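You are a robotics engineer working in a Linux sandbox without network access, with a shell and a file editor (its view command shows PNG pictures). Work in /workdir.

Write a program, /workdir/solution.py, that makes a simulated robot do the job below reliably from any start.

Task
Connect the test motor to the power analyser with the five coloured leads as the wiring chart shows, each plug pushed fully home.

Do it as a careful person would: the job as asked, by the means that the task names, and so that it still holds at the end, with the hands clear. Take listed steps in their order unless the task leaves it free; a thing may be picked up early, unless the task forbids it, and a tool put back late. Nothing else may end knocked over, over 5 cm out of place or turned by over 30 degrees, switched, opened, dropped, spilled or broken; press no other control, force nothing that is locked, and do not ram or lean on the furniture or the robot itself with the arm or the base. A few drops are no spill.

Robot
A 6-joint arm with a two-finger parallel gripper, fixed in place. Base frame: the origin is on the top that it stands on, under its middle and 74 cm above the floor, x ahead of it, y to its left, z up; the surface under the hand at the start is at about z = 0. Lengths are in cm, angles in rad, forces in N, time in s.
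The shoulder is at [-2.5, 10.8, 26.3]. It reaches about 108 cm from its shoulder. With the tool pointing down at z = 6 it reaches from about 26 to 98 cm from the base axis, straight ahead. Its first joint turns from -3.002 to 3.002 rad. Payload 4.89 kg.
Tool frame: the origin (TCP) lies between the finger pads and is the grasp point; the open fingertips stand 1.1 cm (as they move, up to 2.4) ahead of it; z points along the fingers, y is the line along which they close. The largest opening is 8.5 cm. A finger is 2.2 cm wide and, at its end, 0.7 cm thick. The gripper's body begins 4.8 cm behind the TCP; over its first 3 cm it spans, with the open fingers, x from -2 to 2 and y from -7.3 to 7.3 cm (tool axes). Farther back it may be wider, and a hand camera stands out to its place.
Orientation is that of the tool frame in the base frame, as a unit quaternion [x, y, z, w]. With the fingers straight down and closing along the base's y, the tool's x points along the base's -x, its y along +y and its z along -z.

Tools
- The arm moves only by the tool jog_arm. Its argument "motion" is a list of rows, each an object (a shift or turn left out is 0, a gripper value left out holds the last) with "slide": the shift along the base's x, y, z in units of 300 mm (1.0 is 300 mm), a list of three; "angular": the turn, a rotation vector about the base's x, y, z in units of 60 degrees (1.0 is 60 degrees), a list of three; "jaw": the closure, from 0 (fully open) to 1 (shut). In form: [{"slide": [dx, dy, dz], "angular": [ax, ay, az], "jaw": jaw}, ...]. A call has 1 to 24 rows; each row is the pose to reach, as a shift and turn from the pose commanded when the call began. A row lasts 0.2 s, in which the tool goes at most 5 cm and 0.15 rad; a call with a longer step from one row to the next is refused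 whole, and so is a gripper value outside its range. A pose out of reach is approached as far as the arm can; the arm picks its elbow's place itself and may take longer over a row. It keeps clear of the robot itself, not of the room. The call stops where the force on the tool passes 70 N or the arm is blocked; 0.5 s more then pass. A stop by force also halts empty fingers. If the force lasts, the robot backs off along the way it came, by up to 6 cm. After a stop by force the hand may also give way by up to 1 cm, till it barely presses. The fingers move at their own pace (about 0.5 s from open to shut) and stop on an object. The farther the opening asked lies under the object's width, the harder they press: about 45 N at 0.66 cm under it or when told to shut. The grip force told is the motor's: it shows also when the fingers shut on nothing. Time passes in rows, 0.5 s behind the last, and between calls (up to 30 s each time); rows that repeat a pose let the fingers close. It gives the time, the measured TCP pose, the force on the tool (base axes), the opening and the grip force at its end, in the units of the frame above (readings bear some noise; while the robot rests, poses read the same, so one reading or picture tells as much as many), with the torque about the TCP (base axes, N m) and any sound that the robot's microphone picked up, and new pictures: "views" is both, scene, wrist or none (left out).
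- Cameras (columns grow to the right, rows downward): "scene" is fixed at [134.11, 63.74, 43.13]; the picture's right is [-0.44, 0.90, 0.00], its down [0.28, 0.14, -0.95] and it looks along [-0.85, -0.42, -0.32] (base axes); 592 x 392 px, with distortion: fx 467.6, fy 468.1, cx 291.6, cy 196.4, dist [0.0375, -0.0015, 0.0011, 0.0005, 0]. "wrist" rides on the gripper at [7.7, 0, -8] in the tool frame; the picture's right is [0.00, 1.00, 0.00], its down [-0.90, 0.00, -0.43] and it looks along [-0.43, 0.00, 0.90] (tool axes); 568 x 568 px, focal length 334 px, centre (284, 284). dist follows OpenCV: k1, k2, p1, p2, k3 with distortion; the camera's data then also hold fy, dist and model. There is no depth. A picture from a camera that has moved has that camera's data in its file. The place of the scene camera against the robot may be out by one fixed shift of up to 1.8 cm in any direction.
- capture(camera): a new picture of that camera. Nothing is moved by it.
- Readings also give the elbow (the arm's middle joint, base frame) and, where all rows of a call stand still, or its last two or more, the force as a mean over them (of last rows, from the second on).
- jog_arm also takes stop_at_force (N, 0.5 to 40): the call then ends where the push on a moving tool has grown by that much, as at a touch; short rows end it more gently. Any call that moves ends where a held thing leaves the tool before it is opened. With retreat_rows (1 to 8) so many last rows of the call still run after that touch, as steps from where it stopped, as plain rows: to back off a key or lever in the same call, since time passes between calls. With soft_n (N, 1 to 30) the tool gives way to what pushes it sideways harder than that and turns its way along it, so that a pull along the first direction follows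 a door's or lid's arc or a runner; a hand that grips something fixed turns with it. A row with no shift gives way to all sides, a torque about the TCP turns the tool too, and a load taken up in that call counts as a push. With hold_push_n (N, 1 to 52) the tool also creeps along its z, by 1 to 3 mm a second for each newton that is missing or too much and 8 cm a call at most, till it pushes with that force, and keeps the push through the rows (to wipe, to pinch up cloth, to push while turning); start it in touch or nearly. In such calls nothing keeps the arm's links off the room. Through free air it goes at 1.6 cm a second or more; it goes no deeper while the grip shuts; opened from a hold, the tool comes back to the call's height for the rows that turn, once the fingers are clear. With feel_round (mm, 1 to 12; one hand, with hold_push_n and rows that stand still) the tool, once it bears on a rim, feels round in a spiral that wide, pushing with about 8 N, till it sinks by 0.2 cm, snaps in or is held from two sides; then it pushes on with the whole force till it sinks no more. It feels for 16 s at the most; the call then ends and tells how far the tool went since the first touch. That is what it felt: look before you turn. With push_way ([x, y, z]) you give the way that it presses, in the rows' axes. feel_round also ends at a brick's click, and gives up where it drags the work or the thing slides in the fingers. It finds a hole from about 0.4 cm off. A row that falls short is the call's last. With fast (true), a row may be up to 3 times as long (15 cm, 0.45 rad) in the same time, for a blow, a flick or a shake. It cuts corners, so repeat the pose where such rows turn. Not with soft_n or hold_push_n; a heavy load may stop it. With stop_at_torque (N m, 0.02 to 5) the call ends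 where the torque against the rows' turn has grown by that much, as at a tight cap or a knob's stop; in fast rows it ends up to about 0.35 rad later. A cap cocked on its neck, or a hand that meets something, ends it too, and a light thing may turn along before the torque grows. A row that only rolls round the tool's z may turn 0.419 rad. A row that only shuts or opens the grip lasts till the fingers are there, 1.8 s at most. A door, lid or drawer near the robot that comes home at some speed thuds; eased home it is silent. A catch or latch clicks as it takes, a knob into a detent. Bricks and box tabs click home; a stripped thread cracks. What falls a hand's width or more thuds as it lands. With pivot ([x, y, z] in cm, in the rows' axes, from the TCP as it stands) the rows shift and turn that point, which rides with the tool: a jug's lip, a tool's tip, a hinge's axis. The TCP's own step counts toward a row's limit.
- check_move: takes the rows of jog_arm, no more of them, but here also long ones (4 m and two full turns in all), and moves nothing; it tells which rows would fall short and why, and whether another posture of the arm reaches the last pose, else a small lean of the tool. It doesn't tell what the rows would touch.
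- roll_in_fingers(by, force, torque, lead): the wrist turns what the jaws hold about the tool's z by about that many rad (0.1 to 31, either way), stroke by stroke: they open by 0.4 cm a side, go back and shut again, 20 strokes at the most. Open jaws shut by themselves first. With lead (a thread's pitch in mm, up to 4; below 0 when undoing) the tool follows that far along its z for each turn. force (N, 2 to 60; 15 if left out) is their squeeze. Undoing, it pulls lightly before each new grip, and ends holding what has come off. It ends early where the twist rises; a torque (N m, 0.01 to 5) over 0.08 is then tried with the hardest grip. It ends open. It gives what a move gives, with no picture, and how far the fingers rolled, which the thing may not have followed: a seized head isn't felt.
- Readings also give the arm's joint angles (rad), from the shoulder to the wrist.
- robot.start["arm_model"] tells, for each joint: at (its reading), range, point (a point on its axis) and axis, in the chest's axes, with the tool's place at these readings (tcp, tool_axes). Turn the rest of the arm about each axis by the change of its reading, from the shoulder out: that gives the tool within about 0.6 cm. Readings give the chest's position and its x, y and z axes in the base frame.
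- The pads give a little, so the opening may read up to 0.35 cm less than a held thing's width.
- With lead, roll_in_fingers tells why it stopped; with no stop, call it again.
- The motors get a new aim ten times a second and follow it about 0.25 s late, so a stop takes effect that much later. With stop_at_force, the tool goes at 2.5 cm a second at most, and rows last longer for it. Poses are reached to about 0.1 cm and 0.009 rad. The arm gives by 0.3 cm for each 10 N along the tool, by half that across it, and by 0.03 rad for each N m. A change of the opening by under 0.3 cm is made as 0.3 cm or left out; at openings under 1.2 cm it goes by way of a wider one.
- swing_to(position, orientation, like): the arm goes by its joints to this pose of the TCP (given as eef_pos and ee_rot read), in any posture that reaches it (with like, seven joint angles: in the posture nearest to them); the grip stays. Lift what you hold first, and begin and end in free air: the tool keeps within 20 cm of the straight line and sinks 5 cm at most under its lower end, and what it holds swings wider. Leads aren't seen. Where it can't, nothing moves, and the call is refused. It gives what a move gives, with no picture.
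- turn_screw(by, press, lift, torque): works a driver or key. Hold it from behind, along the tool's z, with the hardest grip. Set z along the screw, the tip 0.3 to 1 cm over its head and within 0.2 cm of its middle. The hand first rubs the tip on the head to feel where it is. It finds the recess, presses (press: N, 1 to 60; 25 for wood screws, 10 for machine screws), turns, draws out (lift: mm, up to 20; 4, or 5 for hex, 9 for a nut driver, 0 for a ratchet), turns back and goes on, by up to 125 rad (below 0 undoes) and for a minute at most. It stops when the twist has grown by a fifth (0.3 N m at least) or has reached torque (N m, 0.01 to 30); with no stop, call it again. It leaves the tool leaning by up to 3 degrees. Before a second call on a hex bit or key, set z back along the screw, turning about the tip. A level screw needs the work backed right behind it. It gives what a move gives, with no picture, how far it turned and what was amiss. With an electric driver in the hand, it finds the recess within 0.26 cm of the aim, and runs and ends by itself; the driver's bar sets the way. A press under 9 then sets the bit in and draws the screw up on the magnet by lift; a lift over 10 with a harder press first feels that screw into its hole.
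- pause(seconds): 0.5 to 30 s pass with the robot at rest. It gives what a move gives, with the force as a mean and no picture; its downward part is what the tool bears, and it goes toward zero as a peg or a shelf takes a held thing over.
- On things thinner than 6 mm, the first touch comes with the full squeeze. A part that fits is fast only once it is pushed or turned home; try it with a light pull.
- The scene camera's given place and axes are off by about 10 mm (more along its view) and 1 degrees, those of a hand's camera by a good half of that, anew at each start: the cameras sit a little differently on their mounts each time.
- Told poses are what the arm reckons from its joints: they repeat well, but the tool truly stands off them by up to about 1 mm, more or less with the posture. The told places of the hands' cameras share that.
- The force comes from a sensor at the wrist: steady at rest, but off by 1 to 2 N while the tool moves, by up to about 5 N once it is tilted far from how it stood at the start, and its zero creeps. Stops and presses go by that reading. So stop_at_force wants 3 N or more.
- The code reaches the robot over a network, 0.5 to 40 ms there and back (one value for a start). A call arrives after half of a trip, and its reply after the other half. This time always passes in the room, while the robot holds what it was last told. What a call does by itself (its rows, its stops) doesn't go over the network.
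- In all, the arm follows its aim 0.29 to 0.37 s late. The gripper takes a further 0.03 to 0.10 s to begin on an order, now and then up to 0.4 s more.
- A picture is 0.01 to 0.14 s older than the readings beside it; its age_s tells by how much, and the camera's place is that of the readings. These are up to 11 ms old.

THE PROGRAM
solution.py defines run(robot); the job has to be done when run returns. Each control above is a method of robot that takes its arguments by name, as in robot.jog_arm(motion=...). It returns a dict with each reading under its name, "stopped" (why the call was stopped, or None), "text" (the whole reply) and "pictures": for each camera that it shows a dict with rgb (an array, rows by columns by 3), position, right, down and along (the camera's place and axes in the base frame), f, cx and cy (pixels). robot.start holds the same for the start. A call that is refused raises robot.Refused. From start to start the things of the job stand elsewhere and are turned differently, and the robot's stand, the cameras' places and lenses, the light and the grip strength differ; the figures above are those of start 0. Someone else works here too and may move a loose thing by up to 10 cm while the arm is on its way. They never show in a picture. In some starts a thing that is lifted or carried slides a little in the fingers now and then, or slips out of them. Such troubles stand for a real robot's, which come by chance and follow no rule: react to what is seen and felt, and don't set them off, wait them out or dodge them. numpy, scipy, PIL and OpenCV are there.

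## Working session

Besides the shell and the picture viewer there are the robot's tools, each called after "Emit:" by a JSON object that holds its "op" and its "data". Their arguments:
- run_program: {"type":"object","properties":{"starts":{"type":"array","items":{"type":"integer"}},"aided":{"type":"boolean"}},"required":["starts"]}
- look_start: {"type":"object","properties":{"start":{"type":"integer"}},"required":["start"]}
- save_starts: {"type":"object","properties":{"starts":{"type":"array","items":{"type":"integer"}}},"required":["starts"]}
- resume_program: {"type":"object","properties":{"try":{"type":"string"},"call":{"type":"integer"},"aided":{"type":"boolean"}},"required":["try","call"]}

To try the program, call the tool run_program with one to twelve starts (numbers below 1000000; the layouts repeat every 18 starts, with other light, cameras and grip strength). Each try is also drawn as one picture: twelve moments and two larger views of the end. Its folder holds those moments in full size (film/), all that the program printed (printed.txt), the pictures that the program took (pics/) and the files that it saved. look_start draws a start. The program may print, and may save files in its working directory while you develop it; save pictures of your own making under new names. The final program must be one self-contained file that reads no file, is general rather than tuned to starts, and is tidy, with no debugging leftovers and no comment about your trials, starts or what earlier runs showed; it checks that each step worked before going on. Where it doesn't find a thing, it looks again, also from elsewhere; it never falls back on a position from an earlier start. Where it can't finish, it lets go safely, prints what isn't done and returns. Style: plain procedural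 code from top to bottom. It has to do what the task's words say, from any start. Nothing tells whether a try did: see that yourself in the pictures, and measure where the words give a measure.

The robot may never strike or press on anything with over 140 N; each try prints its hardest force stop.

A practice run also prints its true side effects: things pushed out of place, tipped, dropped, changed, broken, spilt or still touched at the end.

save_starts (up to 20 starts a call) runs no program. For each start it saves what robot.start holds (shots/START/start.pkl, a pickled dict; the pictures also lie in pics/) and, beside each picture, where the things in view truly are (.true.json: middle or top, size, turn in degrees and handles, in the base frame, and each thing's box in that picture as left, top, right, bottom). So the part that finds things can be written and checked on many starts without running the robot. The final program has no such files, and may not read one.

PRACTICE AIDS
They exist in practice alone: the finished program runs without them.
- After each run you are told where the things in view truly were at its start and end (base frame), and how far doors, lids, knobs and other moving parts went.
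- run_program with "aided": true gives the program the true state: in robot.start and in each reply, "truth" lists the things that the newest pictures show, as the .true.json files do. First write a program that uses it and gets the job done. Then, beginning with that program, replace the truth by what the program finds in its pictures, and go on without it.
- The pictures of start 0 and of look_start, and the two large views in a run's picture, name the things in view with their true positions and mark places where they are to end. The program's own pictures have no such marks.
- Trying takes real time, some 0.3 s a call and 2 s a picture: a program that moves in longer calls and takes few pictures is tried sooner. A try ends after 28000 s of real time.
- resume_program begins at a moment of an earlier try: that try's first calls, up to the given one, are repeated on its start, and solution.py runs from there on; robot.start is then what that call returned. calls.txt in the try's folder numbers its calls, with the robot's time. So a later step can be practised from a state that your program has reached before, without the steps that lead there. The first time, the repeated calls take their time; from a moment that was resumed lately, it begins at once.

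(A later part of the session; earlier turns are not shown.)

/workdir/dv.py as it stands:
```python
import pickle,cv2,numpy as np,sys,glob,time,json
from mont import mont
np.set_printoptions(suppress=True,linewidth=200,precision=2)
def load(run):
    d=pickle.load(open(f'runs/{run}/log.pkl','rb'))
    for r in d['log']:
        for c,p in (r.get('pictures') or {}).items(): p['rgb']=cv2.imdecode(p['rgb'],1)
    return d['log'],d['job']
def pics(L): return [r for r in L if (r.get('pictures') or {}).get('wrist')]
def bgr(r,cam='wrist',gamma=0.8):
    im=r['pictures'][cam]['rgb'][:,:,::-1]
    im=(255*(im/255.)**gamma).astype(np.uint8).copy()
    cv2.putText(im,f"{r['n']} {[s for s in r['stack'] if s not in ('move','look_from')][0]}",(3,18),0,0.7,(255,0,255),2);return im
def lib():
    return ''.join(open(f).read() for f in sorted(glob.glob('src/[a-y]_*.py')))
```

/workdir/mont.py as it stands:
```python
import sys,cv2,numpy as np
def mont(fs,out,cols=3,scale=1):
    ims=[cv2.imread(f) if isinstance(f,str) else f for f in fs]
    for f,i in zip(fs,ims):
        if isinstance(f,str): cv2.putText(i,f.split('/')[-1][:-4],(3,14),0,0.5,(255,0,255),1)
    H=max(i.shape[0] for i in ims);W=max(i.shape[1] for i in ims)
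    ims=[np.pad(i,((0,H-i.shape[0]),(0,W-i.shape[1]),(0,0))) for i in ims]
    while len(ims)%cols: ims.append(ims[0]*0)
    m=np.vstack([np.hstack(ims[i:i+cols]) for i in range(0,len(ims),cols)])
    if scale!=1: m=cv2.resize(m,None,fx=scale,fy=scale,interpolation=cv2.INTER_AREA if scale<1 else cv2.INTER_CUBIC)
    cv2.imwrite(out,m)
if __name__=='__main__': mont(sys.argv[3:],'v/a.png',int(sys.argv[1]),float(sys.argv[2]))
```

View /workdir/v/a.png

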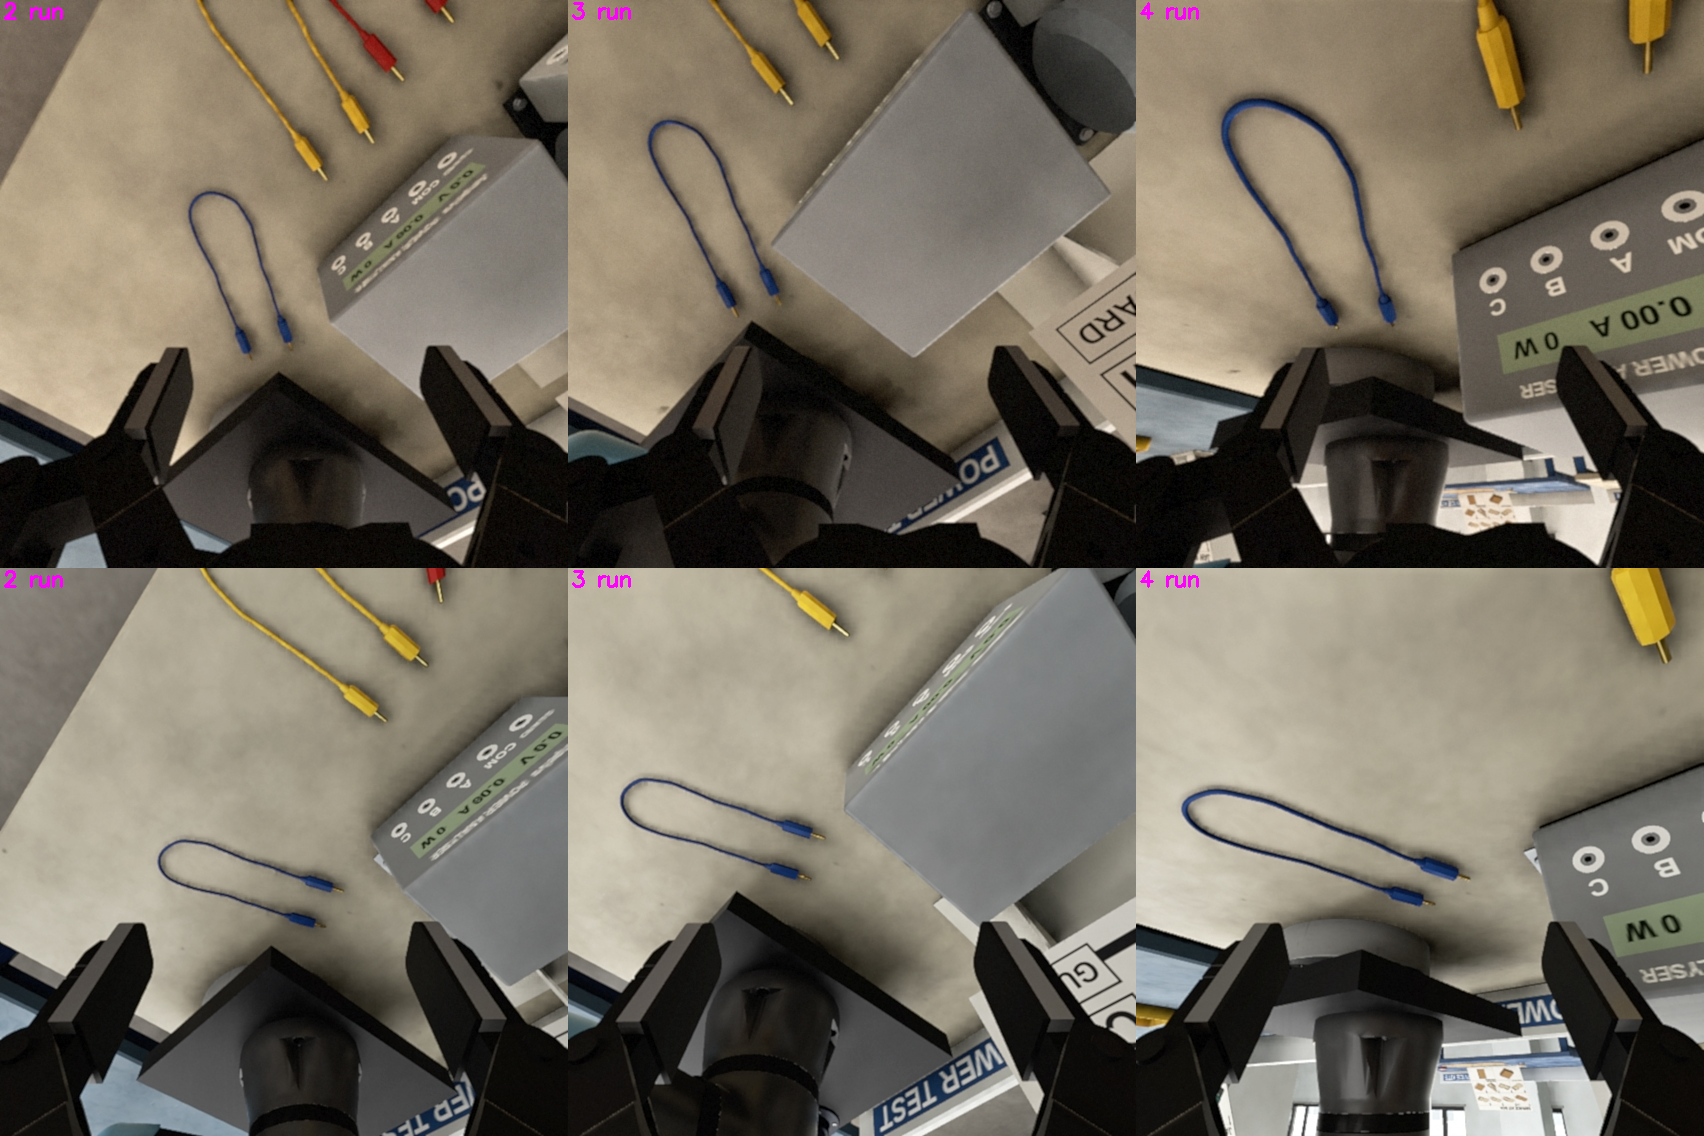

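```bash
cd /workdir && python3 - <<'E'
from dv import *
ims=[]
for s in (0,9,10,15):
    L,J=load(f'006_start{s}')
    P=[r for r in pics(L) if 1.1<r.get('width',0)<1.8]
    print(s,[(r['n'],r['width'],r['eef_pos'][2]) for r in P])
    for r in P:
        if r['eef_pos'][2]<9 or (s==0 and r['eef_pos'][2]>45):
            im=bgr(r)[250:490,214:354].copy();cv2.putText(im,f"{s}:{r['n']}",(3,12),0,0.45,(255,0,255),1);ims.append(im)
print(len(ims))
mont(ims[:27],'v/a.png',9,1.5)
E
```

```text
0 [(20, 1.3, 2.58), (21, 1.3, 25.05), (23, 1.3, 51.99), (25, 1.3, 49.95), (29, 1.3, 6.44), (40, 1.3, 2.6), (42, 1.33, 6.55), (53, 1.3, 2.6), (54, 1.3, 24.99), (56, 1.3, 50.56), (58, 1.3, 50.45), (62, 1.3, 6.53), (73, 1.3, 3.46)]
9 [(18, 1.28, 2.61), (19, 1.28, 24.97), (21, 1.28, 51.97), (23, 1.28, 50.3), (27, 1.28, 6.54), (38, 1.31, 2.71), (40, 1.31, 6.59)]
10 [(18, 1.27, 2.53), (19, 1.27, 24.97), (21, 1.27, 52.05), (23, 1.27, 49.99), (27, 1.27, 6.45)]
15 [(18, 1.32, 2.59), (19, 1.27, 25.0), (21, 1.32, 52.04), (23, 1.27, 49.96), (27, 1.27, 6.54), (38, 1.27, 2.97), (40, 1.27, 6.93), (50, 1.27, 2.59), (51, 1.27, 24.81), (53, 1.27, 52.04), (55, 1.27, 49.98), (59, 1.27, 6.57), (70, 1.32, 2.94), (72, 1.32, 6.87)]
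25
```

View /workdir/v/a.png

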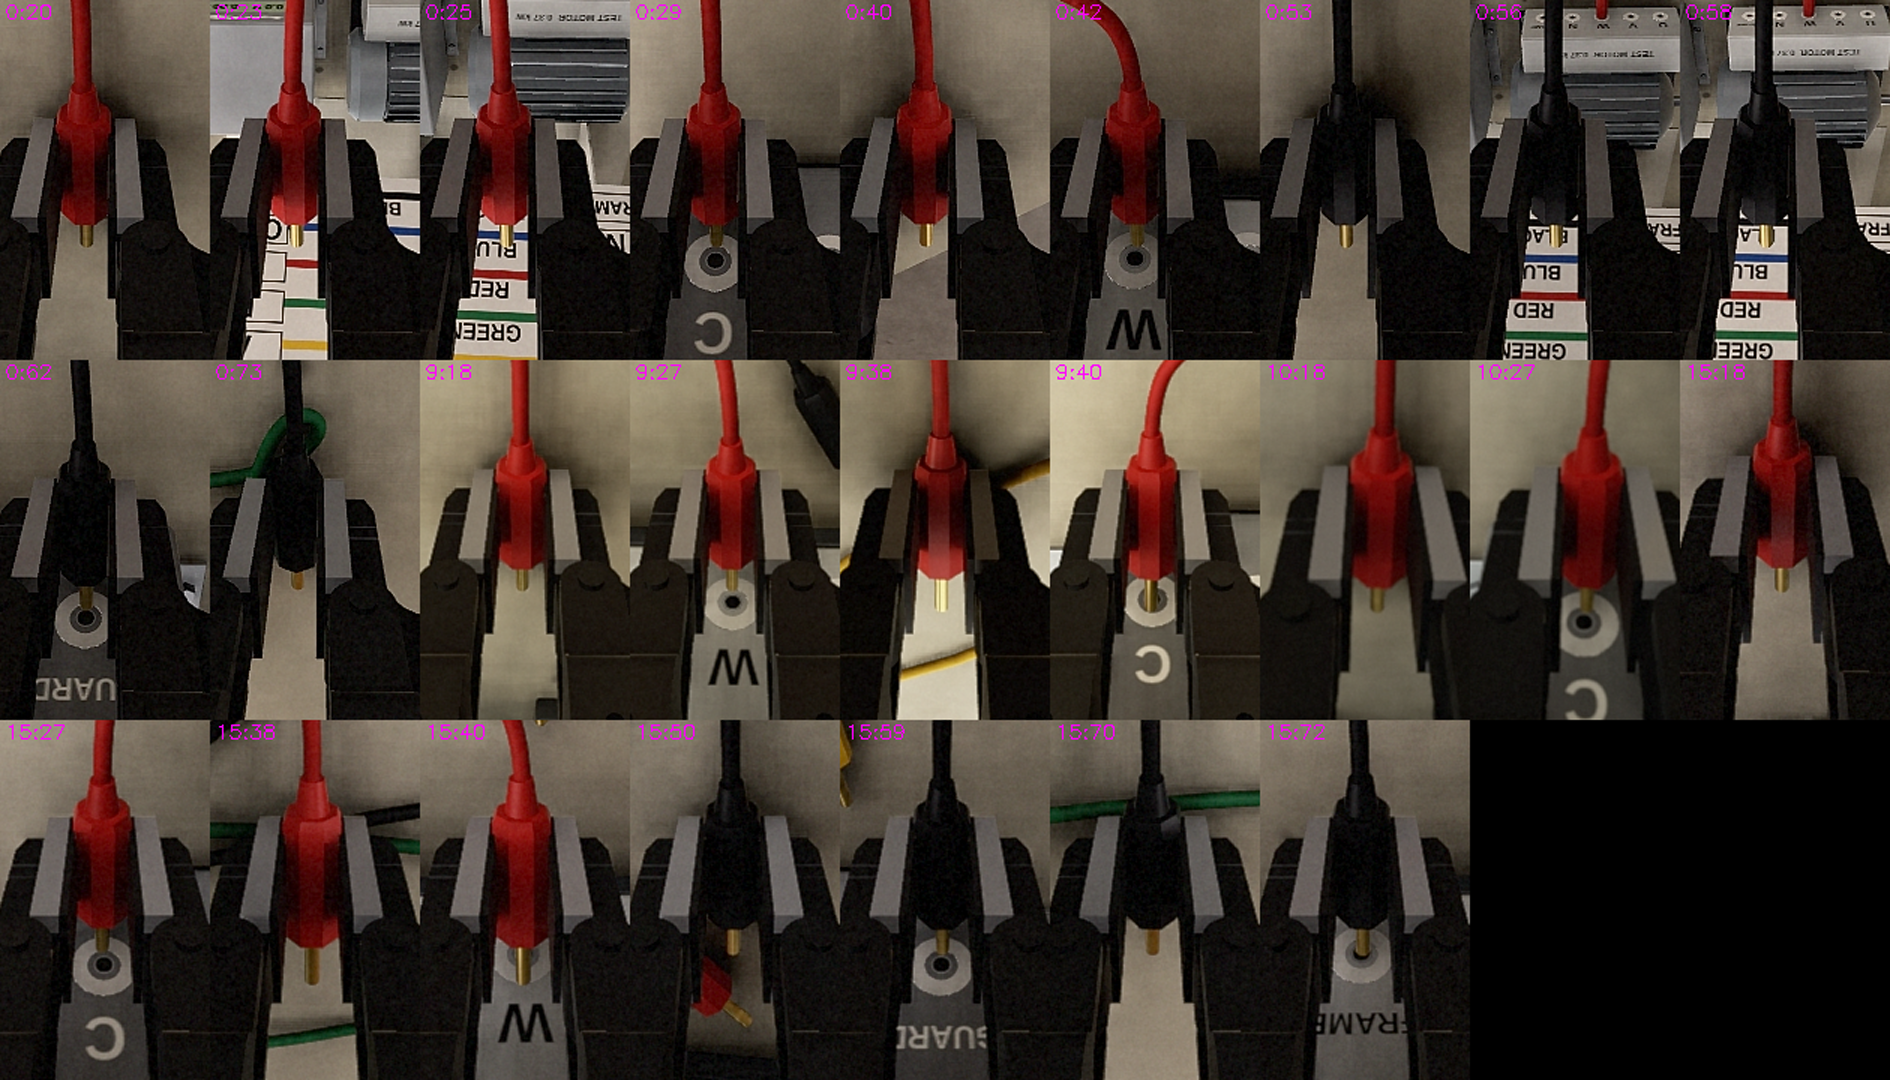

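```bash
cd /workdir && python3 - <<'E'
from dv import *
exec(lib())
L,J=load('006_start0')
ims=[]
boxes=[(-1.1,1.1,-2.0,2.0,-1,2.4),(-2,2,-4.5,4.5,-3,-0.5),(-2,2,-6.5,6.5,-8,-3),(-5.5,5,-4,4,-13,-8),(5,10.5,-4.5,4.5,-11,-6)]
for r in L:
    p=(r.get('pictures') or {}).get('scene')
    if p and r['n'] in (13,14):
        R=Rotation.from_quat(r['ee_rot']).as_matrix();o=np.array(r['eef_pos'])
        A=np.column_stack([p['right'],p['down'],p['along']])
        def pr(P):
            l=(P-np.array(p['position']))@A;n=l[:,:2]/l[:,2:];r2=(n**2).sum(1,keepdims=True);return n*(1+0.0375*r2)*p['f']+[p['cx'],p['cy']]
        c=pr(o[None])[0];x0,y0=int(c[0]-130),max(int(c[1]-170),0)
        im=cv2.resize(bgr(r,'scene',0.5)[y0:y0+220,x0:x0+260],None,fx=3.5,fy=3.5,interpolation=cv2.INTER_CUBIC)
        for b in boxes:
            P=np.array([[x,y,z] for x in b[:2] for y in b[2:4] for z in b[4:]])@R.T+o
            q=((pr(P)-[x0,y0]+0.5)*3.5).astype(int)
            for i in range(8):
                for k in (1,2,4):
                    if i&k==0: cv2.line(im,tuple(q[i].tolist()),tuple(q[i|k].tolist()),(0,255,0),1)
        ims.append(im)
mont(ims,'v/a.png',2,1)
E
```

```text
(no output)
```

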